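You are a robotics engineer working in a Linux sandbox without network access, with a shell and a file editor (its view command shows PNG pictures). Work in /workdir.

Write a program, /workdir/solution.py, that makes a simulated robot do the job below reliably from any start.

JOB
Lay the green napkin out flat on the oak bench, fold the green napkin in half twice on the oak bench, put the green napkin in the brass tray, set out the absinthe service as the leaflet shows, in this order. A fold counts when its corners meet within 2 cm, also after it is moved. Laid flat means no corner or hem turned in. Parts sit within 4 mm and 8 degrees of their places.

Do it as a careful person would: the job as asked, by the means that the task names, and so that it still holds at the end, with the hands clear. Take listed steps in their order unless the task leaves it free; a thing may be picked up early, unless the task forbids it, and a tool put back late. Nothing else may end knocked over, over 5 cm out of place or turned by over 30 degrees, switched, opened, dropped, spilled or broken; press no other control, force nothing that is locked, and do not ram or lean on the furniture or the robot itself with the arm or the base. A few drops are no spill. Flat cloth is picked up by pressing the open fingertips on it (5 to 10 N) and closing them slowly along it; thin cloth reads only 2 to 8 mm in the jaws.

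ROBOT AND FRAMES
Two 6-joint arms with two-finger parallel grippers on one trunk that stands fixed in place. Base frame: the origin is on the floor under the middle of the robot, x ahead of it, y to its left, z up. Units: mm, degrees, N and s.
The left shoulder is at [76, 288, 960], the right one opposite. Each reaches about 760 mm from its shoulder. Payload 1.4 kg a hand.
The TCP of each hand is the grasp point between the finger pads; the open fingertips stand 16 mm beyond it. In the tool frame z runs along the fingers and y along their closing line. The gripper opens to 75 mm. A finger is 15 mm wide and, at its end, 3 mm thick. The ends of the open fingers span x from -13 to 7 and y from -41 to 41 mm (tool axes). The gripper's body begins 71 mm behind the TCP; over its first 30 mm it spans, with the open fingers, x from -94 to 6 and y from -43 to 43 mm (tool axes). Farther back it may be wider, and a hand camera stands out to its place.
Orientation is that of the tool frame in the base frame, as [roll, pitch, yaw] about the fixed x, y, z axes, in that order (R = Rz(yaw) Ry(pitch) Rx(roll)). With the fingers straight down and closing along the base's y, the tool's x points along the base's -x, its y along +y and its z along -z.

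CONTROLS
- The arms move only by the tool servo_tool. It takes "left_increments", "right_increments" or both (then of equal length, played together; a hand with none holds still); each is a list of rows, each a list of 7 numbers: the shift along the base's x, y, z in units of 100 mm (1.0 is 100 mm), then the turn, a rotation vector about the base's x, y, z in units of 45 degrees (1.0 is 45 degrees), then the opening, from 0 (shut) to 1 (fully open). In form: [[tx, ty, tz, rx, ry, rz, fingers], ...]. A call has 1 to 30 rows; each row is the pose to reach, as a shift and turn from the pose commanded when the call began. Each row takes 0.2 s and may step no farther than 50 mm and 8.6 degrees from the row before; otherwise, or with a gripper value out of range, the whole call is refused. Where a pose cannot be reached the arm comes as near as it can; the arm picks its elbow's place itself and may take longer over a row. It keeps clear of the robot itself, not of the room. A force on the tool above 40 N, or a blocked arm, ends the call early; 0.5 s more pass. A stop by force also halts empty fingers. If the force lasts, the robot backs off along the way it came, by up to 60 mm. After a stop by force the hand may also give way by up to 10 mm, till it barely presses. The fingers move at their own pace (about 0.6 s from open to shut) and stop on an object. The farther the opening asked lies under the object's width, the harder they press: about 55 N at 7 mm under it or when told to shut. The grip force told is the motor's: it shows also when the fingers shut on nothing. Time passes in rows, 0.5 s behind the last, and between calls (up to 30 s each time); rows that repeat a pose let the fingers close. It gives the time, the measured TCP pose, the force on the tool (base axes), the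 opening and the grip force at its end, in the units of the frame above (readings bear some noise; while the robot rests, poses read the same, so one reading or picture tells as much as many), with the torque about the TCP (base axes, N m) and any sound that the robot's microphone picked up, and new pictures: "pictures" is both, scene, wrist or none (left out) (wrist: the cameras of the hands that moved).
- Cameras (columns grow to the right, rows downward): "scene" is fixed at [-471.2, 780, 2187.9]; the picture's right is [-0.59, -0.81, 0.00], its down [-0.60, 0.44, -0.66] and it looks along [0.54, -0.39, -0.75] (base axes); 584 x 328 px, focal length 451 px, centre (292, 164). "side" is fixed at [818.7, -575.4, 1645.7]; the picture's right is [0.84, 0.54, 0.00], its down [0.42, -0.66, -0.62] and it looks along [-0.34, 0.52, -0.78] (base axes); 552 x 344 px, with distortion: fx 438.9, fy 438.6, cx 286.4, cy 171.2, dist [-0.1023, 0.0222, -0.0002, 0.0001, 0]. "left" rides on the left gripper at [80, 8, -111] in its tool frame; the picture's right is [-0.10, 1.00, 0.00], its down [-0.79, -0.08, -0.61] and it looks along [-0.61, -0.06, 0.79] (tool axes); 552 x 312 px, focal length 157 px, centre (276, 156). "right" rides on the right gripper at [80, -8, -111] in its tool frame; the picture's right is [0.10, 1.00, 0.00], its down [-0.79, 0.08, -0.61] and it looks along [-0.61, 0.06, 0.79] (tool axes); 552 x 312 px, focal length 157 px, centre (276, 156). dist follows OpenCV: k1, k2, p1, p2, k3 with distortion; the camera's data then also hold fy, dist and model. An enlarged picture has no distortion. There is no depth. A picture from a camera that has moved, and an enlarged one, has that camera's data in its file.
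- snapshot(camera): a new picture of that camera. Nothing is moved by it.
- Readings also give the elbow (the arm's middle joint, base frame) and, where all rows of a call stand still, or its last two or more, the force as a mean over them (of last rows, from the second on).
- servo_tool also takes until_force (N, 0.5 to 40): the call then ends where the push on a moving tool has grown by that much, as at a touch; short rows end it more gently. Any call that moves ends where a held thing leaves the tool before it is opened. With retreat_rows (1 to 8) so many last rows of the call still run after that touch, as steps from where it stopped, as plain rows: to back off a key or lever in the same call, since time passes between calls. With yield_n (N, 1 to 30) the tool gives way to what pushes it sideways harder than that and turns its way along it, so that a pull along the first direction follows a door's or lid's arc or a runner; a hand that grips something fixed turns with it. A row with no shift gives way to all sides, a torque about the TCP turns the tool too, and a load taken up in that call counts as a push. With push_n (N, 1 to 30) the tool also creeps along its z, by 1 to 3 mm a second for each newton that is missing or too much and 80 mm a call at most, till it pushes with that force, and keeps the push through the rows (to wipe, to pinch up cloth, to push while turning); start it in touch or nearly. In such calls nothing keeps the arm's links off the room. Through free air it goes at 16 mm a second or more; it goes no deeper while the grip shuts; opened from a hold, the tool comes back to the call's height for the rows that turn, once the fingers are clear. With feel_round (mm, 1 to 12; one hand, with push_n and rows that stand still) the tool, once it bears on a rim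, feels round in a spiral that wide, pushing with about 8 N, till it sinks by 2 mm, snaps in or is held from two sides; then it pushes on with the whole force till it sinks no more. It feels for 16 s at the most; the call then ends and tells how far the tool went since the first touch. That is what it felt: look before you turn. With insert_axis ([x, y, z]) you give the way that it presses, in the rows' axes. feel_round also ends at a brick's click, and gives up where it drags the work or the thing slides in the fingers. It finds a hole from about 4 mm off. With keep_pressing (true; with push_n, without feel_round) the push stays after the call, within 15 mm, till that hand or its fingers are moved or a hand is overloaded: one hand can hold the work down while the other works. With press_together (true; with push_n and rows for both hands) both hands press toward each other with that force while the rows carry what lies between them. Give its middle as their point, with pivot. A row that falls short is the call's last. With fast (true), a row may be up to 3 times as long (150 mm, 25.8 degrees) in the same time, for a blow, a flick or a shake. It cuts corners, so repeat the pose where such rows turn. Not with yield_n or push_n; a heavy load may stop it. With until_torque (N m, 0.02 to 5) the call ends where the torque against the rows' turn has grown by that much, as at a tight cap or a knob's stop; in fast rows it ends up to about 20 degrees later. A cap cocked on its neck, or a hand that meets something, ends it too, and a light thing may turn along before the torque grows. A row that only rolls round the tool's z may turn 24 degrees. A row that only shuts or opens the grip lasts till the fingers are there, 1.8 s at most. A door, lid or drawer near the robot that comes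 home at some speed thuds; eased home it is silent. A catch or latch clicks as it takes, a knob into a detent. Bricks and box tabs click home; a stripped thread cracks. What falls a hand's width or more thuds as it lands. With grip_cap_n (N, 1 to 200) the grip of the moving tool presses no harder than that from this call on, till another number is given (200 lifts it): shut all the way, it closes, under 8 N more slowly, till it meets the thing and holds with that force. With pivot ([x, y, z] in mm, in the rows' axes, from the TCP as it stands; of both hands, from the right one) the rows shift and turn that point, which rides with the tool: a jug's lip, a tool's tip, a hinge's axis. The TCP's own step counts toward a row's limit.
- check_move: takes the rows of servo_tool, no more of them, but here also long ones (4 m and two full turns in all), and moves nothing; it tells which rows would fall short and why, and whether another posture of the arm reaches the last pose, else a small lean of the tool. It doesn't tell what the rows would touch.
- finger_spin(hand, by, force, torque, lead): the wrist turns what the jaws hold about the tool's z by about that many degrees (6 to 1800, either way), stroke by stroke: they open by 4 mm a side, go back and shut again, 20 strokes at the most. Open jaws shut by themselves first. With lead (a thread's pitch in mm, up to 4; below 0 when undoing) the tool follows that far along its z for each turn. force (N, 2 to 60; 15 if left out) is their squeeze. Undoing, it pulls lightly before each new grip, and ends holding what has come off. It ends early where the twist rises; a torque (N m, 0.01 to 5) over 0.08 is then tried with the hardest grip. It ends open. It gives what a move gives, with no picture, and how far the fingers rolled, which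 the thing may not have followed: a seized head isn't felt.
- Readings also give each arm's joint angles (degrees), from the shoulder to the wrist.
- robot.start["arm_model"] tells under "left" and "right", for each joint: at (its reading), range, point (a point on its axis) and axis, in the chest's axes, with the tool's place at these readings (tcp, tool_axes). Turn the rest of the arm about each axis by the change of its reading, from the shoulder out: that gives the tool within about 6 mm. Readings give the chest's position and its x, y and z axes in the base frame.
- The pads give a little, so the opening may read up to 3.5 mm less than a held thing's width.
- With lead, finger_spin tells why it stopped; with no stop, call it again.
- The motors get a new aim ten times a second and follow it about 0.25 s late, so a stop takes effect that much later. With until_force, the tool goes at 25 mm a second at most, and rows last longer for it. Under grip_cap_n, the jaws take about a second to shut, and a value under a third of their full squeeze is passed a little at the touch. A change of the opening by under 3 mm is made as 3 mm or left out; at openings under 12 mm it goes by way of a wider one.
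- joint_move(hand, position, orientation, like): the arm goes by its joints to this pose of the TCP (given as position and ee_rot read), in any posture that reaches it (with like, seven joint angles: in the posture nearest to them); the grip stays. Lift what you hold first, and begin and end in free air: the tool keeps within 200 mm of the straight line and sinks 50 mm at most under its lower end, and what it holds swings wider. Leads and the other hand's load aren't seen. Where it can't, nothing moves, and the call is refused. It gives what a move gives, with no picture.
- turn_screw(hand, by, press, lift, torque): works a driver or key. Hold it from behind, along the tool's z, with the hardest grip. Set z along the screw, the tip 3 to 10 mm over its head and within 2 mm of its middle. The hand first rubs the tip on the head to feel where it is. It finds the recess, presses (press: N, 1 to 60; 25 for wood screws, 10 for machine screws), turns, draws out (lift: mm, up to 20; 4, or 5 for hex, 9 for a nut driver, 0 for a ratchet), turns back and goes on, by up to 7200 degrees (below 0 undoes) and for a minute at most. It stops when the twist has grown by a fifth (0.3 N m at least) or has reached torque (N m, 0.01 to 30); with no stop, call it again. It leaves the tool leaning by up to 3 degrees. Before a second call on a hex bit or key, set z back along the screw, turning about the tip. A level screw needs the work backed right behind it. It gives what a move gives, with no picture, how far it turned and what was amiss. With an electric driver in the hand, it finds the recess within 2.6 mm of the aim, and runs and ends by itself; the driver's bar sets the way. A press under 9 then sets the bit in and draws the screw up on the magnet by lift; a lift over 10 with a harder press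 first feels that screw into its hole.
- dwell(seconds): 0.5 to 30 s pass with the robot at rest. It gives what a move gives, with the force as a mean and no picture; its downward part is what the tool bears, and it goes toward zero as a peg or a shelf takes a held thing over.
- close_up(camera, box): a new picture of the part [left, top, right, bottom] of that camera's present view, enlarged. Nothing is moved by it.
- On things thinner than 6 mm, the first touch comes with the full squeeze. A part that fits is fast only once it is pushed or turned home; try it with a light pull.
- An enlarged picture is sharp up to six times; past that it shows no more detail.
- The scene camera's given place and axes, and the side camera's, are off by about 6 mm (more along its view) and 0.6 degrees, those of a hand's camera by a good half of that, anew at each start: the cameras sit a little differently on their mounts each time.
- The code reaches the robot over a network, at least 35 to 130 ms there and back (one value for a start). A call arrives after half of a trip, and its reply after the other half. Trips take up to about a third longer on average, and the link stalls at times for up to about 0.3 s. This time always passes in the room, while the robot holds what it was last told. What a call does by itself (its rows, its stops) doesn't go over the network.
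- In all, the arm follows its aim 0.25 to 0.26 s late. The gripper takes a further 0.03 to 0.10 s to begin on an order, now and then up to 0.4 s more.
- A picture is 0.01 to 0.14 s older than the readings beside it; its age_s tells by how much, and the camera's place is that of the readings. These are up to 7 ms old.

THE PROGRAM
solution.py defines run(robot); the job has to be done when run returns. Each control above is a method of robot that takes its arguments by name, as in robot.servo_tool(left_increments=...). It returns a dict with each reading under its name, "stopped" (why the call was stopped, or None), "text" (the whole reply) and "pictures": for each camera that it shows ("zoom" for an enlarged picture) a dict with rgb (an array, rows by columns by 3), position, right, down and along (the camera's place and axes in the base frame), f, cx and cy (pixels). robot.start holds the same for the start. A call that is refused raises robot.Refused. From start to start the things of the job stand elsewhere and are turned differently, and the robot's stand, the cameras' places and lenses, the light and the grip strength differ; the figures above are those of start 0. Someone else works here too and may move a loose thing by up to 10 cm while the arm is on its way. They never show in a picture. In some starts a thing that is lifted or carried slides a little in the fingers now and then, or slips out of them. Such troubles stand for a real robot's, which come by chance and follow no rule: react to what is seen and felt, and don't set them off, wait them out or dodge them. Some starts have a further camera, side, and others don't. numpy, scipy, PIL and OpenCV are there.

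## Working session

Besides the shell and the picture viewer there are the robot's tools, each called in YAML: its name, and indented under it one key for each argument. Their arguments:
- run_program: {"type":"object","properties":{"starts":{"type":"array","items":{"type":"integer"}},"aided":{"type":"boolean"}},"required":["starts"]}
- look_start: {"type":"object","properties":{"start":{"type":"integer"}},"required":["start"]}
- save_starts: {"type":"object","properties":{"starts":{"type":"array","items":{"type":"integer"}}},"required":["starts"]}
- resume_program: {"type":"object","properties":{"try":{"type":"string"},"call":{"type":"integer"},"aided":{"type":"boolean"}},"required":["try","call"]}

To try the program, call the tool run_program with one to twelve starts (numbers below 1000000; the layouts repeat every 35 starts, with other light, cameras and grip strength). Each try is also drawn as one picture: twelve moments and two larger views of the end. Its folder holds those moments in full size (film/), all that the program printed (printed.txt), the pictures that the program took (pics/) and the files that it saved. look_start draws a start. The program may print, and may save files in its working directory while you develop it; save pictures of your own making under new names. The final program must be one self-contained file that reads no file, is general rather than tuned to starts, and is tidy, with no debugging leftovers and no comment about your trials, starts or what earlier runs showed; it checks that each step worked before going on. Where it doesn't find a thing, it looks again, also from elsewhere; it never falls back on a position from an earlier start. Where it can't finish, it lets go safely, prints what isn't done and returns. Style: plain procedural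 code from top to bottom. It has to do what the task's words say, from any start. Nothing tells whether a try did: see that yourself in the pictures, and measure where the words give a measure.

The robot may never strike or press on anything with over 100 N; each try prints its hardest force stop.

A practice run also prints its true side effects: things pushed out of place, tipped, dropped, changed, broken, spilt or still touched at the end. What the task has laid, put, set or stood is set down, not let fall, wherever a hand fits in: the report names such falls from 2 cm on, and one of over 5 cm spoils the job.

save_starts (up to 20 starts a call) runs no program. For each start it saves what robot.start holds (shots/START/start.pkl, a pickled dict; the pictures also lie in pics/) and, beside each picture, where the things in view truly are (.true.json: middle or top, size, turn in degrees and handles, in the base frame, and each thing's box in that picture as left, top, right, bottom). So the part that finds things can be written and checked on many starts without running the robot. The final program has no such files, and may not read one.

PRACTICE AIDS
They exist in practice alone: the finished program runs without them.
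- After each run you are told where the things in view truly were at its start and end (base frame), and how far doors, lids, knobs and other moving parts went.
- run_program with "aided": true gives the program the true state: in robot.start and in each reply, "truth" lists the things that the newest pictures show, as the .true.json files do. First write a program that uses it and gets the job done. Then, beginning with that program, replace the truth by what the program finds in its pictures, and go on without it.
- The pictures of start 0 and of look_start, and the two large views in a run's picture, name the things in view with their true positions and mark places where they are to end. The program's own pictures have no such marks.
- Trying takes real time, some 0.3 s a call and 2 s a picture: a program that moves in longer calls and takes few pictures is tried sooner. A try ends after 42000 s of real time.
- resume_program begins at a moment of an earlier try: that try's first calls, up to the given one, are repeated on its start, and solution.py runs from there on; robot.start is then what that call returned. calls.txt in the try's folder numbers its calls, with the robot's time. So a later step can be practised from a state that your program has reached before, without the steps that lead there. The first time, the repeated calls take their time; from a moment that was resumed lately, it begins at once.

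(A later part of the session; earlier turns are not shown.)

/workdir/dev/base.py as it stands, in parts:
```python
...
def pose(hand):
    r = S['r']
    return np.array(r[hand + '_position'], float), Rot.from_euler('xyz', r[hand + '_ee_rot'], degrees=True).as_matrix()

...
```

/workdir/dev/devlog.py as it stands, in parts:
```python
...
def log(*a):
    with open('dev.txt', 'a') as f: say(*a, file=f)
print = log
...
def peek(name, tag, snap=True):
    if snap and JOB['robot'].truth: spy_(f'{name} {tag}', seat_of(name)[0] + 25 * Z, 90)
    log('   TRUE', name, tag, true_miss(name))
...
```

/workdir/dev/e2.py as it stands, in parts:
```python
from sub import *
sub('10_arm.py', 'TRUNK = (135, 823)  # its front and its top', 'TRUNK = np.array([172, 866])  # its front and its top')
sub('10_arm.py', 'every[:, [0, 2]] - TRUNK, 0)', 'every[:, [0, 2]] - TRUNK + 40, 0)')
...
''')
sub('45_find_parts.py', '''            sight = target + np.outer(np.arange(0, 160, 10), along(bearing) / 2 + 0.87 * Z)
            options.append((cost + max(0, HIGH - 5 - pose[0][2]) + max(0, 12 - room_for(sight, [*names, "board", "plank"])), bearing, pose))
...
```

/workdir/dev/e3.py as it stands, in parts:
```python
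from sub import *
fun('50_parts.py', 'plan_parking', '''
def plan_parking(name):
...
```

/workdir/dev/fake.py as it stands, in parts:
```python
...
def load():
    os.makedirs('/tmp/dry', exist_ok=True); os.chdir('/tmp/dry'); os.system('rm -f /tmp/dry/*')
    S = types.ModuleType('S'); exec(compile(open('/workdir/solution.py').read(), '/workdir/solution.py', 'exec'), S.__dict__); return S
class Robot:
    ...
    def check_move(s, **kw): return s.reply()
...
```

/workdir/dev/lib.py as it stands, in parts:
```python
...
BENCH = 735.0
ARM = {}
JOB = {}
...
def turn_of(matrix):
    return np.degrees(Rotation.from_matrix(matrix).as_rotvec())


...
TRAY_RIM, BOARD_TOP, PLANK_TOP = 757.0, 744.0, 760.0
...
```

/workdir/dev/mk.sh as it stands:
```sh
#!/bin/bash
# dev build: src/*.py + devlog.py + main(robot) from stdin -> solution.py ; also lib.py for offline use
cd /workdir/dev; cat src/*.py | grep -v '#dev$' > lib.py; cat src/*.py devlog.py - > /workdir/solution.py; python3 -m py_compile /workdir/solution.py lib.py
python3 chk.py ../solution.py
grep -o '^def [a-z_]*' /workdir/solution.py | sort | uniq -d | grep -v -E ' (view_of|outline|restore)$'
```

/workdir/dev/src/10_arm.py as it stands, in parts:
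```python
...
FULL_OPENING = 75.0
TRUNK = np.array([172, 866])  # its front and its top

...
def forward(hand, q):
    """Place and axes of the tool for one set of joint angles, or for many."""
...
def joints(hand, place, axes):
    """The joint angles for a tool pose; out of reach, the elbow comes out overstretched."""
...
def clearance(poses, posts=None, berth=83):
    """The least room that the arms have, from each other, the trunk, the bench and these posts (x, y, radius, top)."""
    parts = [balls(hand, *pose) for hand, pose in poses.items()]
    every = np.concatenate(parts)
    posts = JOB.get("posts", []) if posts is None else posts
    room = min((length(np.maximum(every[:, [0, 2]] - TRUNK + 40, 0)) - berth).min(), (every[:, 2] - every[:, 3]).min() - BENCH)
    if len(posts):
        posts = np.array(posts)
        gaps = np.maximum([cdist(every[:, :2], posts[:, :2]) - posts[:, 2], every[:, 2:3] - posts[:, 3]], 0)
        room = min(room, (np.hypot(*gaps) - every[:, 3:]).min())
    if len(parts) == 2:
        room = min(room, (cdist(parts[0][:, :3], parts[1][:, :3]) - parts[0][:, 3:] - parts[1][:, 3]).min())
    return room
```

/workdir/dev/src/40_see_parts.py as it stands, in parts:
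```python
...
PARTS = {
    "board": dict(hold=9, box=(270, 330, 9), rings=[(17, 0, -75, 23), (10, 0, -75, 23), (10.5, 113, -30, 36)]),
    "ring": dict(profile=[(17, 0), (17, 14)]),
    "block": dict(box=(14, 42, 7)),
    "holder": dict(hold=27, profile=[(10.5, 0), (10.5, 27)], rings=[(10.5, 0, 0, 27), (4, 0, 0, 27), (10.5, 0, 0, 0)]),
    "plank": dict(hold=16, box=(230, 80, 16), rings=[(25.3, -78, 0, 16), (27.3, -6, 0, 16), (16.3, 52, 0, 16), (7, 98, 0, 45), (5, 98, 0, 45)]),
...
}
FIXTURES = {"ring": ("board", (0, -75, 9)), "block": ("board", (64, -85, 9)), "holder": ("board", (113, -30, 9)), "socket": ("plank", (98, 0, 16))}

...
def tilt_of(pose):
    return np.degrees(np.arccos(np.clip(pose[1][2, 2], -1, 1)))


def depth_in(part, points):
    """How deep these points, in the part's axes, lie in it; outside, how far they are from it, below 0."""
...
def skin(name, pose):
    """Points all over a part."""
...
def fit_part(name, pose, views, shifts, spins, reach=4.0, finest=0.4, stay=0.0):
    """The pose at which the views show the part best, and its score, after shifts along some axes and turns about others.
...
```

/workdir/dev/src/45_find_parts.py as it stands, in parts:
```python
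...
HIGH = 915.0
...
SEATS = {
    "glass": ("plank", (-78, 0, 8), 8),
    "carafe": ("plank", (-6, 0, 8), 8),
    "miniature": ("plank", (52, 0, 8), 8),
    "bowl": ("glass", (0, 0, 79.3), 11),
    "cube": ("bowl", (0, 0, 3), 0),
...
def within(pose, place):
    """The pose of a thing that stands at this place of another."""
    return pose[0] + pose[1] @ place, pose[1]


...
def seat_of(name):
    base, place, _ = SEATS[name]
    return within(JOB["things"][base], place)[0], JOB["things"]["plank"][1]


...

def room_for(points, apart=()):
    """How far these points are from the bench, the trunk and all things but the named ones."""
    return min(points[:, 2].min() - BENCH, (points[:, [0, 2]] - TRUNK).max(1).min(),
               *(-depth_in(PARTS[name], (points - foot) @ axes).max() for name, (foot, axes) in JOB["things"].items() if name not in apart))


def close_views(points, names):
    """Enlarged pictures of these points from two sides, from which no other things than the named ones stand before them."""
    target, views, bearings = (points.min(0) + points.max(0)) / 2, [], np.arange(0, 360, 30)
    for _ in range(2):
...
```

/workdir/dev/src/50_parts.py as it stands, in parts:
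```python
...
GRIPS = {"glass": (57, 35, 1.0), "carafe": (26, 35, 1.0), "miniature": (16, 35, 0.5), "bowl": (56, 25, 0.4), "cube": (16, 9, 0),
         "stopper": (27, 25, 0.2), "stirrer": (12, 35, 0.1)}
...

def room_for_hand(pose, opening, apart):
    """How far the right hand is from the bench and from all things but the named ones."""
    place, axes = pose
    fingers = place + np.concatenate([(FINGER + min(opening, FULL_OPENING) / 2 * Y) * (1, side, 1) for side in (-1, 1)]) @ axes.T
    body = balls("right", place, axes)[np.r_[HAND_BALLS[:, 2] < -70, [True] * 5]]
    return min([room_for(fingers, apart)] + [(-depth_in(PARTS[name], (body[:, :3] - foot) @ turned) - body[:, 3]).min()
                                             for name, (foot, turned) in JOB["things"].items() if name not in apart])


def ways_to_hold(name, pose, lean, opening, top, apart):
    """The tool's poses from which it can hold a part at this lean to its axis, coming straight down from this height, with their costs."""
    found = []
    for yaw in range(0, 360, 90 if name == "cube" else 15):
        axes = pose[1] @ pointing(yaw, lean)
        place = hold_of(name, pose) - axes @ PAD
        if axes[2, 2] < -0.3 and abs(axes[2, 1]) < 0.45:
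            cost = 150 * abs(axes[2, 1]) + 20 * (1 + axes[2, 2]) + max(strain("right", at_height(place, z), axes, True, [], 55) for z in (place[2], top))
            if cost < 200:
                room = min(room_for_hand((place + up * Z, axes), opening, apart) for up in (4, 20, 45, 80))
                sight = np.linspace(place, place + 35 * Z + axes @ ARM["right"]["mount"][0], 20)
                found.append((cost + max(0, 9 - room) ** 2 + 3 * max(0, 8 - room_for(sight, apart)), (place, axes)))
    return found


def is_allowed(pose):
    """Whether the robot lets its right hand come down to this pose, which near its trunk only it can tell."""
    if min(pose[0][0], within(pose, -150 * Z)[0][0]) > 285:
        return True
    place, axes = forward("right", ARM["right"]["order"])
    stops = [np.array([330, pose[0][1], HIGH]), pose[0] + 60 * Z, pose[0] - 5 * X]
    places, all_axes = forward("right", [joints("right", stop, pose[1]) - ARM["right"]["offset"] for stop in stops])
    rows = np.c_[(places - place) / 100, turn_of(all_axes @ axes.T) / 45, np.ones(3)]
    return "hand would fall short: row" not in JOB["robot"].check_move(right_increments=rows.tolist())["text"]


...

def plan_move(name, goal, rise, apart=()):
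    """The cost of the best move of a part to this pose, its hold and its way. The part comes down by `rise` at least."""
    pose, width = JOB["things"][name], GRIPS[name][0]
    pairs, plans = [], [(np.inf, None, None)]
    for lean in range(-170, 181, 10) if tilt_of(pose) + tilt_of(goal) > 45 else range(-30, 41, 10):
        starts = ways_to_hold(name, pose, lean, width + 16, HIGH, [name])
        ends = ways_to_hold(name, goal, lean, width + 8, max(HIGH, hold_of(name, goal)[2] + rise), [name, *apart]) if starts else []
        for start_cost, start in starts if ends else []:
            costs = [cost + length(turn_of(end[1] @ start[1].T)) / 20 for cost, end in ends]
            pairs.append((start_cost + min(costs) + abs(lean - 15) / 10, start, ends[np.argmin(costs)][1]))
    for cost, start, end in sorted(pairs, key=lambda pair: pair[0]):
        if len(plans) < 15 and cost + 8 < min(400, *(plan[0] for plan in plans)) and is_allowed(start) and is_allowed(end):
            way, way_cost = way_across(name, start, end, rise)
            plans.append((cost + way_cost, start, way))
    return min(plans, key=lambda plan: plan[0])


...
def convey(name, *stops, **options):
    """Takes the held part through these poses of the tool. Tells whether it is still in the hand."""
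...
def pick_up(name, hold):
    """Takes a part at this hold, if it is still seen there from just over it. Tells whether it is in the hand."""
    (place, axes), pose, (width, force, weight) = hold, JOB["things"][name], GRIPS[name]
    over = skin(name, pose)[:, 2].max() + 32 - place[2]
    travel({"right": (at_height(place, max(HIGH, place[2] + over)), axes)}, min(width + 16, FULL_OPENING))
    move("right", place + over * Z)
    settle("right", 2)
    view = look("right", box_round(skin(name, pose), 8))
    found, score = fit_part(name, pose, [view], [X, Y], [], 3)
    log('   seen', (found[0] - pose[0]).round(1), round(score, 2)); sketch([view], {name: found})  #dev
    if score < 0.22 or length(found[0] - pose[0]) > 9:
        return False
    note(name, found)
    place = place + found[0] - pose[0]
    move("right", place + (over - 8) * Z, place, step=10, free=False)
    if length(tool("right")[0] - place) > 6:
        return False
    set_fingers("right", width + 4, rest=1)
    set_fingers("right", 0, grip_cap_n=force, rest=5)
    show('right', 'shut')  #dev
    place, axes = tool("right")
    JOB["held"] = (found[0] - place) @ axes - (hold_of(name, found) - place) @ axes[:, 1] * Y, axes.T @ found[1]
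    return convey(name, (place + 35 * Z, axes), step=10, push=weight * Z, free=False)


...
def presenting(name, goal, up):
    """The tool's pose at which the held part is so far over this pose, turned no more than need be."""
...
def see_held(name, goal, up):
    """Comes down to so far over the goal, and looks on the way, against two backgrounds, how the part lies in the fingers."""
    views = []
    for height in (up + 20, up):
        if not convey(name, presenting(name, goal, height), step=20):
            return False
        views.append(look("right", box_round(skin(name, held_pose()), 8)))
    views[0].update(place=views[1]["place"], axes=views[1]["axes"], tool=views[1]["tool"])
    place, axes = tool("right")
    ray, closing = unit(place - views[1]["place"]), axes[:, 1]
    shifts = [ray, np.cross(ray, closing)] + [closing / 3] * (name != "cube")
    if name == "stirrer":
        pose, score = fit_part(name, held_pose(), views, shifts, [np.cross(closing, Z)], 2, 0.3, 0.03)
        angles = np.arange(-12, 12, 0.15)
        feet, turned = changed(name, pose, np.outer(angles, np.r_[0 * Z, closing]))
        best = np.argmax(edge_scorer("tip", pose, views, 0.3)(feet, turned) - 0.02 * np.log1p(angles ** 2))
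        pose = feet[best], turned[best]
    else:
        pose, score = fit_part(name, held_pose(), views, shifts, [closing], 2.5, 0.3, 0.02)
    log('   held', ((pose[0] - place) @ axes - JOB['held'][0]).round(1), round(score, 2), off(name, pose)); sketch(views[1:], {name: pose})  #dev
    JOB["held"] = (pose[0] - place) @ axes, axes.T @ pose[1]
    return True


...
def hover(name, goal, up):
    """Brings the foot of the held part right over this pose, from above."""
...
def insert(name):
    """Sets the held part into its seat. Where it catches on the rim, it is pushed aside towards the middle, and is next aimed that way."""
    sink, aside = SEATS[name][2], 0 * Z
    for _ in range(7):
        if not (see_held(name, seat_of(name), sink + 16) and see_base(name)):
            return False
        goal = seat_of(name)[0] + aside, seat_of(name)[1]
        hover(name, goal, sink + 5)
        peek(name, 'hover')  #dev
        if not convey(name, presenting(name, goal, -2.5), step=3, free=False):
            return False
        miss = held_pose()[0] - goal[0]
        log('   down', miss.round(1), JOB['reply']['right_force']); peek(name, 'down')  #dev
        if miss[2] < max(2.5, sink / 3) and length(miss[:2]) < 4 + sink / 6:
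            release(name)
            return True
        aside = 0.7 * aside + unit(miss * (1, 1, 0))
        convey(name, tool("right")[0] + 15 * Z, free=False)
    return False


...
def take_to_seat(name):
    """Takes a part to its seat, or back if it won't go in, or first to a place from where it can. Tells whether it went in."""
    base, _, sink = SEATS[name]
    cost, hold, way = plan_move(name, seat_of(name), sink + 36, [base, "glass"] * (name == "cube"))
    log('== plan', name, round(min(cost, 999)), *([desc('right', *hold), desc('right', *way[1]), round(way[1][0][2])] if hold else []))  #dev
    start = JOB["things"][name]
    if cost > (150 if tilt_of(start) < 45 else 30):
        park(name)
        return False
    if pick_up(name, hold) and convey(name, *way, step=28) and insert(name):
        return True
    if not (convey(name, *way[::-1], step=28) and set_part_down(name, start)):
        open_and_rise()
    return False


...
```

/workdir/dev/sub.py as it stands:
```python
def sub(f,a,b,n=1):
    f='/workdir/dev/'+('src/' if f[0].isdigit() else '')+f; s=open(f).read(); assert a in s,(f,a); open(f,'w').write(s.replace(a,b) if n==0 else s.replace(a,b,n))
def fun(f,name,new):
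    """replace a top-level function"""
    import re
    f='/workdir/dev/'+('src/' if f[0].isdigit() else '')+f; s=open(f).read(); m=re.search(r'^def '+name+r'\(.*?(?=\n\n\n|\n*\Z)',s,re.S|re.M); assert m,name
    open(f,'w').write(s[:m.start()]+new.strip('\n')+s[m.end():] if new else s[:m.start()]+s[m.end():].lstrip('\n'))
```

run_program:
  starts: [330]
  aided: true

```text
start 330: the program ran to its end; ended at 13 s after 135 calls; force stops 0; side effects: none; picture: runs/096_start330/film.png
truly, at the start (base frame, mm): green napkin middle [449.0, 4.0, 758.0], its own corners [[386.0, 15.0, 736.0], [438.0, -104.0, 736.0], [442.0, 9.0, 806.0], [460.0, 126.0, 736.0]], 18% lying open; oak bench top [537.0, 120.0, 735.0], turned -90.0 degrees; linen tray top [352.0, 366.0, 739.0], turned -99.0 degrees; walnut serving plank middle [484.0, -396.0, 766.0], turned 90.0 degrees; reservoir glass middle [411.0, -159.0, 761.0], turned -166.0 degrees; small carafe middle [348.0, -381.0, 800.0], turned 120.0 degrees; absinthe miniature middle [199.0, -177.0, 750.0], turned -179.0 degrees; dripper bowl middle [270.0, -280.0, 756.0], turned -90.0 degrees; absinthe sugar cube middle [204.0, -309.0, 752.0], turned -35.0 degrees; carafe stopper middle [210.0, -396.0, 759.0], turned 121.0 degrees; stirrer middle [315.0, -479.0, 804.0], turned -90.0 degrees; absinthe board middle [345.0, -365.0, 753.0], turned -90.0 degrees; small wooden bin middle [668.0, -365.0, 772.0], turned -58.0 degrees; brass tray middle [352.0, 366.0, 746.0], turned -99.0 degrees
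truly, at the end (base frame, mm): green napkin middle [449.0, 4.0, 758.0], its own corners [[386.0, 15.0, 736.0], [438.0, -104.0, 736.0], [442.0, 9.0, 806.0], [460.0, 126.0, 736.0]], 18% lying open; oak bench top [537.0, 120.0, 735.0], turned -90.0 degrees; linen tray top [352.0, 366.0, 739.0], turned -99.0 degrees; walnut serving plank middle [484.0, -396.0, 766.0], turned 90.0 degrees; reservoir glass middle [411.0, -159.0, 761.0], turned -166.0 degrees; small carafe middle [348.0, -381.0, 800.0], turned 120.0 degrees; absinthe miniature middle [199.0, -177.0, 750.0], turned -179.0 degrees; dripper bowl middle [270.0, -280.0, 756.0], turned -90.0 degrees; absinthe sugar cube middle [204.0, -309.0, 752.0], turned -35.0 degrees; carafe stopper middle [210.0, -396.0, 759.0], turned 121.0 degrees; stirrer middle [315.0, -479.0, 804.0], turned -90.0 degrees; absinthe board middle [345.0, -365.0, 753.0], turned -90.0 degrees; brass tray middle [352.0, 366.0, 746.0], turned -99.0 degrees; small wooden bin middle [668.0, -365.0, 772.0], turned -58.0 degrees; teal t-shirt middle [533.0, 644.0, 783.0], its own corners (two of the hem, then the upper outer ends) [[541.0, 550.0, 743.0], [513.0, 654.0, 741.0], [662.0, 564.0, 751.0], [473.0, 575.0, 740.0]], the middle of its top edge [565.0, 755.0, 743.0], 12% lying open
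cam 90 lean -35 [230, 230, 230, 230] [ -2.  39. 144.  28.  56.  87.]
cam 90 lean -20 [230, 230, 220, 210] [  7.  33. 142.  33.  67.  96.]
cam 90 lean 0 [230, 220, 210, None] [ 19.  30. 135.  43.  80. 107.]
cam 90 lean 20 [None, None, None, None] [ 32.  35. 126.  55.  93. 117.]
cam 90 lean 40 [None, None, None, None] [ 42.  44. 115.  68. 103. 126.]
cam -90 lean -35 [230, None, None, None] [ 52.  54. 106.  65.  91. -47.]
cam -90 lean -20 [230, 230, None, None] [ 46.  45. 115.  56.  84. -51.]
cam -90 lean 0 [230, 220, 210, None] [ 37.  34. 125.  45.  73. -57.]
cam -90 lean 20 [230, 220, 210, 210] [ 25.  28. 135.  36.  59. -64.]
cam -90 lean 40 [230, 220, 210, 210] [ 13.  28. 141.  29.  45. -74.]
```

```bash
cd /workdir/dev; python - <<'EOF'
import pickle
d=pickle.load(open('/workdir/runs/096_start330/log.pkl','rb'))
seen=set()
for n,kw,r,_ in d['log']:
    if n=='check_move':
        t=r['text'][:330]
        if t[:75] not in seen and len(seen)<7: seen.add(t[:75]); print(t,'\n')
print(r.keys())
EOF
```

```text
every row is in reach 

right hand would fall short: row 3 (row 3: the arm would meet the robot's body; short by 57.0 mm and 0.0 degrees; no clear posture reaches the last pose from here; it does with the tool turned by [0.0, 12.0, 9.0] degrees about the base axes) 

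right hand would fall short: row 1 (row 1: joint 4 at its end (1 is at the shoulder); short by 41.0 mm and 23.0 degrees; another posture of the arm reaches the last pose) 

right hand would fall short: row 2, 3 (row 2: joint 6 at its end (1 is at the shoulder); short by 123.0 mm and 0.0 degrees; no clear posture reaches the last pose from here; it does with the tool turned by [11.0, 10.0, -4.0] degrees about the base axes) 

right hand would fall short: row 1, 2 (row 1: joint 4 at its end (1 is at the shoulder); short by 56.0 mm and 29.0 degrees; another posture of the arm reaches the last pose) 

right hand would fall short: row 1, 2, 3 (row 1: joint 6 at its end (1 is at the shoulder); short by 22.0 mm and 10.0 degrees; no clear posture reaches the last pose from here) 

right hand would fall short: row 1, 2, 3 (row 1: joint 4 at its end (1 is at the shoulder); short by 21.0 mm and 10.0 degrees; no clear posture reaches the last pose from here; it does with the tool turned by [30.0, 0.0, -5.0] degrees about the base axes) 

dict_keys(['stopped', 'text', 'right hand would fall short', 'truth', 'orders'])
```

```bash
cd /workdir/dev; cat > e4.py <<'EOF'
from sub import *
sub('10_arm.py', 'TRUNK = np.array([172, 866])', 'TRUNK = np.array([160, 860])')
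sub('10_arm.py', '- TRUNK + 40, 0)', '- TRUNK + (25, 37), 0)')
sub('40_see_parts.py', '''FIXTURES = {''', '''HOLLOWS = {"glass": dict(profile=[(21, 0), (29, 150)]), "bowl": dict(profile=[(15, 0), (44, 60)])}
FIXTURES = {''')
fun('45_find_parts.py', 'room_for', '''
def room_for(points, apart=()):
    """How far these points are from the bench, the trunk and all things but the named ones."""
    room = min(points[:, 2].min() - BENCH, (points[:, [0, 2]] - TRUNK).max(1).min())
    for name in JOB["things"].keys() - set(apart):
        local = (points - JOB["things"][name][0]) @ JOB["things"][name][1]
        room = min(room, np.maximum(-depth_in(PARTS[name], local), depth_in(HOLLOWS[name], local) if name in HOLLOWS else -np.inf).min())
    return room
''')
fun('50_parts.py', 'is_allowed', '''
def refusal(pose, opening):
    """What it costs that the right hand comes down this near the trunk, where only the robot can tell what it allows."""
    if min(pose[0][0], within(pose, -150 * Z)[0][0]) > 285:
        return 0
    place, axes = forward("right", ARM["right"]["order"])
    stops = pose[0] + [(60, 0, 60), (0, 0, 60), (3, 0, 0), (-5, 0, 0)]
    places, all_axes = forward("right", [joints("right", stop, pose[1]) - ARM["right"]["offset"] for stop in stops])
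    rows = np.c_[(places - place) / 100, turn_of(all_axes @ axes.T) / 45, np.full(4, opening / FULL_OPENING)]
    text = JOB["robot"].check_move(right_increments=rows.tolist())["text"]
    return 50 if "fall short: row 4" in text else np.inf if "fall short" in text else 0
''')
sub('50_parts.py', '''def room_for_hand(''', '''def gape(name):
    """How wide the fingers open to take a part."""
    return min(FULL_OPENING, GRIPS[name][0] + (10 if name == "cube" and JOB["things"][name][0][2] > PLANK_TOP + 40 else 16))


def room_for_hand(''')
sub('50_parts.py', '''90 if name == "cube" else 15):''', '''90 if name == "cube" else 10 if 45 < tilt_of(pose) < 135 else 15):''')
sub('50_parts.py', "def plan_move(name, goal, rise, apart=()):", "def plan_move(name, goal, rise):")
sub('50_parts.py', "lean, width + 16, HIGH, [name])", "lean, gape(name), HIGH)")
sub('50_parts.py', "+ rise), [name, *apart]) if", "+ rise)) if")
sub('50_parts.py', "opening, top, apart):", "opening, top):")
sub('50_parts.py', "axes), opening, apart) for up", "axes), opening, [name]) for up")
sub('50_parts.py', "3 * max(0, 8 - room_for(sight, apart))", "3 * np.clip(8 - room_for(sight, [name]), 0, 20)")
sub('50_parts.py', '''        if len(plans) < 15 and cost + 8 < min(400, *(plan[0] for plan in plans)) and is_allowed(start) and is_allowed(end):
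            way, way_cost''', '''        limit = min(400, *(plan[0] for plan in plans)) - 8
        if len(plans) > 14 or cost > limit:
            break
        cost += refusal(start, gape(name)) + refusal(end, gape(name))
        if cost < limit:
            way, way_cost''')
sub('50_parts.py', "axes)}, min(width + 16, FULL_OPENING))", "axes)}, gape(name))")
sub('50_parts.py', '''    found, score = fit_part(name, pose, [view], [X, Y], [], 3)
''', '''    found, score = fit_part(name, pose, [view], [X, Y], [], 3) if seen(view, skin(name, pose)).mean() > 0.5 else (pose, 1)
''')
sub('50_parts.py', '''    base, _, sink = SEATS[name]
    cost, hold, way = plan_move(name, seat_of(name), sink + 36, [base, "glass"] * (name == "cube"))''', '''    cost, hold, way = plan_move(name, seat_of(name), SEATS[name][2] + 36)''')
sub('50_parts.py', "views, shifts, [closing], 2.5, 0.3, 0.02)", '''views, shifts, [closing] * (name != "cube"), 2.5, 0.3, 0.02)''')
sub('50_parts.py', '''        hover(name, goal, sink + 5)
        peek(name, 'hover')  #dev
        if not convey(name, presenting(name, goal, -2.5), step=3, free=False):''', '''        hover(name, goal, sink + 5 if sink else 3)
        peek(name, 'hover')  #dev
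        if sink and not convey(name, presenting(name, goal, -2.5), step=3, free=False):''')
sub('50_parts.py', "if miss[2] < max(2.5, sink / 3) and", "if miss[2] < (max(2.5, sink / 3) if sink else 7) and")
EOF
python e4.py; ./mk.sh < m_asm.py; time python t43.py 0 27 30 15 2>&1 | cut -c1-250
```

```text
Traceback (most recent call last):
  File "/workdir/dev/t43.py", line 19, in <module>
    b,_,sink=SEATS[k]; c,h,w=plan_move(k,seat_of(k),sink+36,[b,'glass']*(k=='cube')); out.append(f'{c:.0f}'); JOB['seated'].append(k); note(k,seat_of(k))
                             ~~~~~~~~~^^^^^^^^^^^^^^^^^^^^^^^^^^^^^^^^^^^^^^^^^^^^^^
TypeError: plan_move() takes 3 positional arguments but 4 were given
real	0m0.648s
user	0m0.716s
sys	0m0.072s
```

run_program:
  starts: [324,330,342,345]
  aided: true

```text
start 324: the program ran to its end; ended at 674 s after 368 calls; force stops 0; side effects: none; picture: runs/097_start324/film.png
truly, at the start (base frame, mm): green napkin middle [499.0, 154.0, 758.0], its own corners [[436.0, 165.0, 736.0], [488.0, 46.0, 736.0], [492.0, 159.0, 806.0], [510.0, 276.0, 736.0]], 18% lying open; oak bench top [587.0, 270.0, 735.0], turned -90.0 degrees; linen tray top [419.0, 517.0, 739.0], turned -100.0 degrees; walnut serving plank middle [503.0, -206.0, 766.0], turned -88.0 degrees; reservoir glass middle [273.0, -221.0, 789.0], turned -71.0 degrees; small carafe middle [397.0, -163.0, 800.0], turned 52.0 degrees; absinthe miniature middle [409.0, -300.0, 784.0], turned -5.0 degrees; dripper bowl middle [314.0, -70.0, 754.0], turned -103.0 degrees; absinthe sugar cube middle [224.0, -132.0, 752.0], turned -5.0 degrees; carafe stopper middle [268.0, -304.0, 759.0], turned 106.0 degrees; stirrer middle [363.0, -326.0, 803.0],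 turned -88.0 degrees; absinthe board middle [388.0, -211.0, 753.0], turned -88.0 degrees
truly, at the end (base frame, mm): green napkin middle [499.0, 154.0, 758.0], its own corners [[436.0, 165.0, 736.0], [488.0, 46.0, 736.0], [492.0, 159.0, 806.0], [510.0, 276.0, 736.0]], 18% lying open; oak bench top [587.0, 270.0, 735.0], turned -90.0 degrees; linen tray top [419.0, 517.0, 739.0], turned -100.0 degrees; walnut serving plank middle [503.0, -206.0, 766.0], turned -88.0 degrees; reservoir glass middle [502.0, -129.0, 797.0], turned -68.0 degrees; small carafe middle [505.0, -201.0, 808.0], turned 55.0 degrees; absinthe miniature middle [506.0, -259.0, 792.0], turned -1.0 degrees; dripper bowl middle [502.0, -128.0, 843.0], turned -70.0 degrees; absinthe sugar cube middle [501.0, -127.0, 842.0], turned -88.0 degrees; carafe stopper middle [504.0, -200.0, 866.0], turned 107.0 degrees; stirrer middle [507.0, -306.0, 821.0], turned -95.0 degrees; absinthe board middle [388.0, -211.0, 753.0], turned -88.0 degrees; brass tray middle [419.0, 517.0, 746.0], turned -100.0 degrees; small wooden bin middle [800.0, -213.0, 772.0], turned -62.0 degrees
glas [ 2 -1  0]t0; cara [ 1 -1  0]t0; mini [ 1 -1  0]t0; bowl [0 1 0]t0; cube [-1  1  0]t0y0; stop [-1  1  0]t0; stir [ 1 -2  0]t2;

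start 330: the program ran to its end; ended at 203 s after 324 calls; force stops 0; side effects: none; picture: runs/097_start330/film.png
truly, at the start (base frame, mm): green napkin middle [449.0, 4.0, 758.0], its own corners [[386.0, 15.0, 736.0], [438.0, -104.0, 736.0], [442.0, 9.0, 806.0], [460.0, 126.0, 736.0]], 18% lying open; oak bench top [537.0, 120.0, 735.0], turned -90.0 degrees; linen tray top [352.0, 366.0, 739.0], turned -99.0 degrees; walnut serving plank middle [484.0, -396.0, 766.0], turned 90.0 degrees; reservoir glass middle [411.0, -159.0, 761.0], turned -166.0 degrees; small carafe middle [348.0, -381.0, 800.0], turned 120.0 degrees; absinthe miniature middle [199.0, -177.0, 750.0], turned -179.0 degrees; dripper bowl middle [270.0, -280.0, 756.0], turned -90.0 degrees; absinthe sugar cube middle [204.0, -309.0, 752.0], turned -35.0 degrees; carafe stopper middle [210.0, -396.0, 759.0], turned 121.0 degrees; stirrer middle [315.0, -479.0, 804.0], turned -90.0 degrees; absinthe board middle [345.0, -365.0, 753.0], turned -90.0 degrees; small wooden bin middle [668.0, -365.0, 772.0], turned -58.0 degrees; brass tray middle [352.0, 366.0, 746.0], turned -99.0 degrees
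truly, at the end (base frame, mm): green napkin middle [451.0, 6.0, 753.0], its own corners [[385.0, 14.0, 736.0], [435.0, -103.0, 736.0], [490.0, 89.0, 744.0], [460.0, 126.0, 736.0]], 21% lying open; oak bench top [537.0, 120.0, 735.0], turned -90.0 degrees; linen tray top [352.0, 366.0, 739.0], turned -99.0 degrees; walnut serving plank middle [484.0, -396.0, 766.0], turned 90.0 degrees; reservoir glass middle [361.0, -292.0, 789.0], turned 106.0 degrees; small carafe middle [348.0, -381.0, 800.0], turned 120.0 degrees; absinthe miniature middle [199.0, -177.0, 750.0], turned -179.0 degrees; dripper bowl middle [270.0, -280.0, 756.0], turned -90.0 degrees; absinthe sugar cube middle [204.0, -309.0, 752.0], turned -35.0 degrees; carafe stopper middle [210.0, -396.0, 759.0], turned 121.0 degrees; stirrer middle [315.0, -479.0, 804.0], turned -90.0 degrees; absinthe board middle [345.0, -365.0, 753.0], turned -90.0 degrees; brass tray middle [352.0, 366.0, 746.0], turned -99.0 degrees; small wooden bin middle [668.0, -365.0, 772.0], turned -58.0 degrees; teal t-shirt middle [533.0, 644.0, 783.0], its own corners (two of the hem, then the upper outer ends) [[541.0, 550.0, 743.0], [513.0, 654.0, 741.0], [662.0, 564.0, 751.0], [473.0, 575.0, 740.0]], the middle of its top edge [565.0, 755.0, 743.0], 12% lying open
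lear_bench(); mark('clear')
                  ~~~~~~~~~~~^^
  File "solution.py", line 2414, in clear_bench
    park(name)
    ~~~~^^^^^^
  File "solution.py", line 2367, in park
    raise Unfinished(f"there is no way to take the {name}")
<run_path>.Unfinished: there is no way to take the miniature

start 342: the program ran to its end; ended at 1011 s after 567 calls; force stops 0; side effects: none; picture: runs/097_start342/film.png
truly, at the start (base frame, mm): green napkin middle [499.0, 104.0, 758.0], its own corners [[436.0, 115.0, 736.0], [488.0, -4.0, 736.0], [492.0, 109.0, 806.0], [510.0, 226.0, 736.0]], 18% lying open; oak bench top [587.0, 220.0, 735.0], turned -90.0 degrees; linen tray top [421.0, 426.0, 739.0], turned -103.0 degrees; walnut serving plank middle [515.0, -254.0, 766.0], turned -89.0 degrees; reservoir glass middle [260.0, -373.0, 789.0], turned -162.0 degrees; small carafe middle [414.0, -246.0, 800.0], turned -89.0 degrees; absinthe miniature middle [252.0, -254.0, 784.0], turned -124.0 degrees; dripper bowl middle [408.0, -168.0, 756.0], turned -14.0 degrees; absinthe sugar cube middle [353.0, -321.0, 752.0], turned -43.0 degrees; carafe stopper middle [285.0, -72.0, 750.0], turned 121.0 degrees; stirrer middle [372.0, -370.0, 803.0], turned -89.0 degrees; absinthe board middle [400.0, -256.0, 753.0], turned -89.0 degrees; brass tray middle [421.0, 426.0, 746.0], turned -103.0 degrees
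truly, at the end (base frame, mm): green napkin middle [499.0, 104.0, 758.0], its own corners [[436.0, 115.0, 736.0], [488.0, -4.0, 736.0], [492.0, 109.0, 806.0], [510.0, 226.0, 736.0]], 18% lying open; oak bench top [587.0, 220.0, 735.0], turned -90.0 degrees; linen tray top [421.0, 426.0, 739.0], turned -103.0 degrees; walnut serving plank middle [517.0, -253.0, 766.0], turned -89.0 degrees; reservoir glass middle [517.0, -176.0, 797.0], turned -160.0 degrees; small carafe middle [442.0, -263.0, 772.0], turned -53.0 degrees; absinthe miniature middle [518.0, -305.0, 792.0], turned -123.0 degrees; dripper bowl middle [517.0, -176.0, 843.0], turned -13.0 degrees; absinthe sugar cube middle [516.0, -177.0, 842.0], turned -2.0 degrees; carafe stopper middle [368.0, -215.0, 759.0], turned -73.0 degrees; stirrer middle [376.0, -369.0, 803.0], turned -92.0 degrees; absinthe board middle [402.0, -255.0, 753.0], turned -89.0 degrees; brass tray middle [421.0, 426.0, 746.0], turned -103.0 degrees; small wooden bin middle [759.0, -266.0, 772.0], turned -53.0 degrees
glas [ 1 -1  0]t0; cara [-1  1  0]t0; mini [0 0 0]t0; bowl [1 0 0]t0; cube [-1 -1  0]t0y-3; the stopper did not go into its seat;

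start 345: the program ran to its end; ended at 910 s after 511 calls; force stops 0; side effects: none; picture: runs/097_start345/film.png
truly, at the start (base frame, mm): green napkin middle [451.0, 54.0, 758.0], its own corners [[386.0, 65.0, 736.0], [438.0, -54.0, 736.0], [450.0, 75.0, 801.0], [472.0, 169.0, 738.0]], 18% lying open; oak bench top [537.0, 170.0, 735.0], turned -90.0 degrees; linen tray top [368.0, 274.0, 739.0], turned -71.0 degrees; walnut serving plank middle [471.0, -315.0, 766.0], turned -91.0 degrees; reservoir glass middle [326.0, -209.0, 789.0], turned -71.0 degrees; small carafe middle [359.0, -363.0, 800.0], turned -89.0 degrees; absinthe miniature middle [281.0, -425.0, 784.0], turned -91.0 degrees; dripper bowl middle [207.0, -414.0, 756.0], turned -19.0 degrees; absinthe sugar cube middle [196.0, -277.0, 752.0], turned 18.0 degrees; carafe stopper middle [245.0, -206.0, 759.0], turned 0.0 degrees; stirrer middle [325.0, -427.0, 803.0], turned -91.0 degrees; absinthe board middle [356.0, -314.0, 753.0], turned -91.0 degrees; brass tray middle [368.0, 274.0, 746.0], turned -71.0 degrees
truly, at the end (base frame, mm): green napkin middle [451.0, 54.0, 758.0], its own corners [[386.0, 65.0, 736.0], [438.0, -54.0, 736.0], [450.0, 75.0, 801.0], [472.0, 169.0, 738.0]], 18% lying open; oak bench top [537.0, 170.0, 735.0], turned -90.0 degrees; linen tray top [368.0, 274.0, 739.0], turned -71.0 degrees; walnut serving plank middle [471.0, -315.0, 766.0], turned -91.0 degrees; reservoir glass middle [472.0, -238.0, 797.0], turned -74.0 degrees; small carafe middle [470.0, -309.0, 808.0], turned -92.0 degrees; absinthe miniature middle [470.0, -367.0, 792.0], turned -94.0 degrees; dripper bowl middle [472.0, -238.0, 843.0], turned -22.0 degrees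; absinthe sugar cube middle [472.0, -242.0, 842.0], turned -1.0 degrees; carafe stopper middle [245.0, -206.0, 759.0], turned 0.0 degrees; stirrer middle [325.0, -427.0, 803.0], turned -91.0 degrees; absinthe board middle [356.0, -314.0, 753.0], turned -91.0 degrees; brass tray middle [368.0, 274.0, 746.0], turned -71.0 degrees; small wooden bin middle [658.0, -342.0, 772.0], turned -74.0 degrees
glas [ 0 -1  0]t0; cara [-1  0  0]t0; mini [0 0 0]t0; bowl [-1  0  0]t0; the cube did not go into its seat;
```

```bash
cd /workdir/dev; sed -i "s/,\[b,'glass'\]\*(k=='cube'))/)/" t43.py; sed -n '/mark cube/,$p' ../runs/097_start342/dev.txt | cut -c1-170 | head -50; echo; sed -n '/mark bowl/,$p' ../runs/097_start345/dev.txt | cut -c1-170 | head -48
```

```text
== mark cube call 302 t=546.1 real 554
examine stopper [-0.7  4.3  0.1] t64/65 0.59
== plan stopper 23 right lean 14 body->96 cam->96 q=[ 21.  23. 129.  31. 103. 106.] right lean 50 body->-104 cam->76 q=[-13.  40.  84.  55.  40.  91.] 927
   seen [1.4 3.  0. ] 0.56
shut #312 t=568.3 right p=[ 325.5 -189.9  766. ] miss=[-1.1 -0.7 -1.1] r=0.3 F=[1.0, 0.1, 2.0] open=26.9 gf=21.5
   held [-1.2 -0.3  0.7] 0.64 [ 1.4  7.8 -1.7] t2/3
   base [0.5 2.3 0. ] 0.49 [-1.   8.1 -2.4] t0/0
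   hover [ 0.1 -0.1 -1.4] 0.3
   TRUE stopper hover [-2  0 15]t1
   down [2.1 3.4 9.6] [0.1, -1.9, 2.6]
   TRUE stopper down [-1  1  8]t2
   held [-0.3 -0.1  0.2] 0.66 [ 0.7  6.9 -1.2] t1/1
   base [-0.1  0.6  0. ] 0.37 [  3.9  11.6 -17.4] t0/3
   hover [-0.6  1.3 -1. ] 0.6
   hover [ 0.2 -0.9 -0.3] 0.9
   TRUE stopper hover [ 0  6 10]t1
   down [ 2.   4.2 12.9] [0.7, 1.2, 2.0]
   TRUE stopper down [1 8 9]t3
   held [ 0.  -0.1  0.5] 0.65 [ 1.   8.3 -1.9] t1/1
   base [ 2.1 -3.9  0. ] 0.28 [  7.9  14.7 -21.4] t0/10
   hover [ 0.9 -0.3  0.7] 0.2
   TRUE stopper hover [ 3  7 11]t1
   down [1.  6.3 9.4] [-0.9, 0.2, 2.4]
   TRUE stopper down [ 2 11  7]t2
   held [-0.2  0.   0.1] 0.64 [ 1.   7.7 -1.9] t1/1
   base [ 1.4 -9.8  0. ] 0.17 [  7.3   9.  -26.4] t0/12
   held [-0.4  0.1  0.3] 0.63 [ 1.5  4.8 -1.8] t64/64
open #364 t=640.2 right p=[ 326.4 -190.6  766.6] miss=[ 0.1 -0.   0. ] r=0.0 F=[-0.9, 0.8, 0.7] open=36.0 gf=0.2
examine plank [-0.7  6.8 -0.9] t0/0 0.52
examine stopper [-0.6  4.4 -0.1] t64/65 0.59
== plan stopper 29 right lean 24 body->80 cam->-100 q=[ 36.  44. 104.  49. 107. -42.] right lean 40 body->-104 cam->-104 q=[ -2.  36.  73.  62.  51. -76.] 925
   seen [1.  1.4 0. ] 0.45
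shut #381 t=678.1 right p=[ 334.7 -195.7  769.2] miss=[-0.8  0.1  1. ] r=0.2 F=[0.4, 0.8, 1.5] open=26.9 gf=21.2
   held [-0.3 -0.2 -0.3] 0.53 [ 1.3  8.4 -1.8] t1/2
   base [ 0.2 11.1  0. ] 0.12 [74.3 33.9 34.6] t0/86
   held [-0.  -0.1  0.2] 0.52 [ 0.6  5.6 -1. ] t65/65
open #399 t=708.2 right p=[ 333.6 -198.7  769. ] miss=[ 0.3 -0.4 -0.1] r=0.2 F=[0.1, 0.4, 1.6] open=35.7 gf=0.1
examine plank [ 1.7  8.3 -0.5] t0/0 0.43
examine stopper [ 1.2  6.5 -2.7] t68/68 0.57
== plan stopper 33 right lean 18 body->75 cam->-105 q=[ 32.  41. 107.  45. 102. -41.] right lean 50 body->-104 cam->-104 q=[ -6.  36.  76.  59.  41. -78.] 924
== park stopper 15 [ 370. -206.  743.] 0 right lean 28 body->75 cam->-105 q=[ 35.  49.  98.  55. 107. -37.] right lean 40 body->-105 cam->-105 q=[  3.   9. 129.  27.  52.
   seen [-1.6  0.   0. ] 0.44
shut #417 t=745.6 right p=[ 336.9 -197.1  765.4] miss=[-0.6  0.6  0.2] r=0.4 F=[1.3, -0.4, 2.2] open=26.9 gf=21.1
   held [ 0.5 -0.4 -2.2] 0.55 [ 0.6  6.9 -0.9] t1/2
open #428 t=765.4 right p=[ 366.5 -210.9  767.5] miss=[-0.7  0.3 -0.5] r=0.3 F=[0.4, 0.4, 1.3] open=36.0 gf=0.0
examine plank [ 0.9  7.  -2.6] t0/0 0.46
examine stopper [ 0.9  6.1 -0.4] t1/0 0.67
== plan stopper 7 right lean 0 body->-180 cam->-60 q=[ 24.  27. 122.  30.  90. -96.] right lean 0 body->-180 cam->-58 q=[  12.   41.   60.   78.   90. -109.] 927
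   seen [-0.4 -0.2  0. ] 0.58
shut #444 t=796.7 right p=[ 370.1 -207.9  773.3] miss=[0.1 0.9 0.2] r=0.1 F=[0.3, -0.5, 1.2] open=26.9 gf=22.7

== mark bowl call 240 t=463.2 real 469
examine cube [-14.4  -4.1  -1.3] t3/0 0.65
== plan cube 163 right lean 20 body->17 cam->-163 q=[ 12.  25. 142.  33.  92.  -4.] right lean 20 body->87 cam->-93 q=[ 20.  40.  71.  76. 108. -66.] 912
== park cube 44 [ 225. -273.  742.] 0 right lean 30 body->17 cam->-163 q=[ 13.  35. 133.  42.  92.  -3.] right lean 30 body->0 cam->180 q=[  5.  18. 113.  79.  87.   5.]
   seen [0.6 1.6 0. ] 0.53
shut #257 t=487.8 right p=[ 182.2 -279.   764.6] miss=[-1.3  0.   0.5] r=0.5 F=[-1.8, -0.7, 2.2] open=15.8 gf=11.5
   held [-0.6  0.   0.4] 0.6 [-14.1  -5.1  -2.3] t0/0
open #268 t=507.4 right p=[ 227.2 -273.7  764.2] miss=[ 0.9 -0.3  0.2] r=0.2 F=[-0.8, 0.7, 0.5] open=24.8 gf=0.0
examine plank [-14.1 -15.4   2.4] t0/0 0.49
examine cube [-14.3  -5.9  -0.1] t2/0 0.75
== plan cube 33 right lean 10 body->-89 cam->-89 q=[ 12.   3. 159.  16.  80. -78.] right lean 10 body->-94 cam->-94 q=[  8.  31.  84.  63.  80. -78.] 893
   seen [-8.9  2.8  0. ] 0.09
open #284 t=535.1 right p=[ 227.3 -277.9  791.1] miss=[ 0.6  0.4 -0.7] r=0.4 F=[-0.3, 0.1, 1.3] open=41.5 gf=0.0
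examine plank [-14.6 -15.9   0.1] t0/0 0.49
examine cube [-74.7  28.7  14.1] t40/0 0.05
stock cube [-12.8 -10.2  -4.2] t0/0 [0.54, 0.42] stop [-9.9 -5.3 -4.7] t0/0 [0.74, 0.28, 0.27] stir [-19.1 -12.6  -0.7] t0/2 [0.56] plan [-13.  -16.9  -3.8] t0/0 [0.32]
examine cube [-13.5  -9.    0.9] t0/0 0.75
== plan cube 33 right lean 10 body->86 cam->86 q=[ -1.  16. 141.  23. 100.  94.] right lean 10 body->87 cam->87 q=[  5.  32.  84.  66. 100.  98.] 886
   seen [-0.2  1.4  0. ] 0.58
shut #317 t=595.7 right p=[ 301.7 -286.3  764. ] miss=[-2.   1.1 -1.2] r=0.4 F=[-1.3, -0.1, 0.9] open=15.5 gf=13.3
   held [-3.6  0.3  6. ] 0.43 [-11.3 -20.7  -5.8] t0/0
   base [-0.3 -1.5  0. ] 0.41 [-10.9 -18.5  -4. ] t0/0
   hover [-0.9  0.6 -1.3] 0.2
   TRUE cube hover [-1  1  3]t0y0
   down [-0.9  0.6  1.7] [0.6, -0.3, 0.7]
   TRUE cube down [-1  1  3]t0y0
open #330 t=612.6 right p=[ 461.2 -245.2  854.9] miss=[-0.3 -0.1 -1.3] r=0.1 F=[0.6, -1.4, 0.9] open=24.5 gf=0.0
seated? cube [-2.2  2.   0. ] 0.0 0.48
   TRUE cube end [-2  2  0]t0y0
examine plank [-14.7 -17.    0.5] t0/0 0.57
examine cube [-11.9 -16.7  -1.9] t3/0 0.72
seated? cube [-2.   2.2 -0.2] 0.0 0.5
   TRUE cube end [-2  2  0]t0y0
== plan cube 117 right lean 20 body->177 cam->177 q=[  7.  24. 105.  31.  94.  10.] right lean 20 body->177 cam->177 q=[ 7. 21. 99. 41. 94. 10.] 897
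   seen [1.6 1.4 0. ] 0.56
shut #355 t=655.7 right p=[ 455.1 -251.3  851.8] miss=[ 0.9 -0.3  0.2] r=0.1 F=[0.1, -0.7, 2.1] open=15.5 gf=11.7
   held [-2.6  0.2  3.9] 0.58 [ -6.7 -15.7  -3.9] t0/0
   base [-1.   0.7  0. ] 0.43 [-12.7 -15.7   0.9] t0/0
   hover [ 1.  -0.3  0.1] 0.0
   TRUE cube hover [-5 -1  8]t0y1
   down [ 1.  -0.3  3.1] [0.4, 0.7, 0.5]
   TRUE cube down [-5 -1  8]t0y1
open #368 t=671.3 right p=[ 452.  -252.8  860.4] miss=[-0.  -0.1 -0. ] r=0.0 F=[-0.3, -0.8, 0.2] open=24.5 gf=0.1
seated? cube [-6.3 -0.4 -3.7] 0.0 0.46
   TRUE cube end [-5 -1  0]t0y1
examine plank [-14.8 -16.5   1.6] t0/0 0.57
examine cube [-11.7 -16.7  -2. ] t1/0 0.75
seated? cube [-5.1 -0.4  0.2] 0.0 0.47
```

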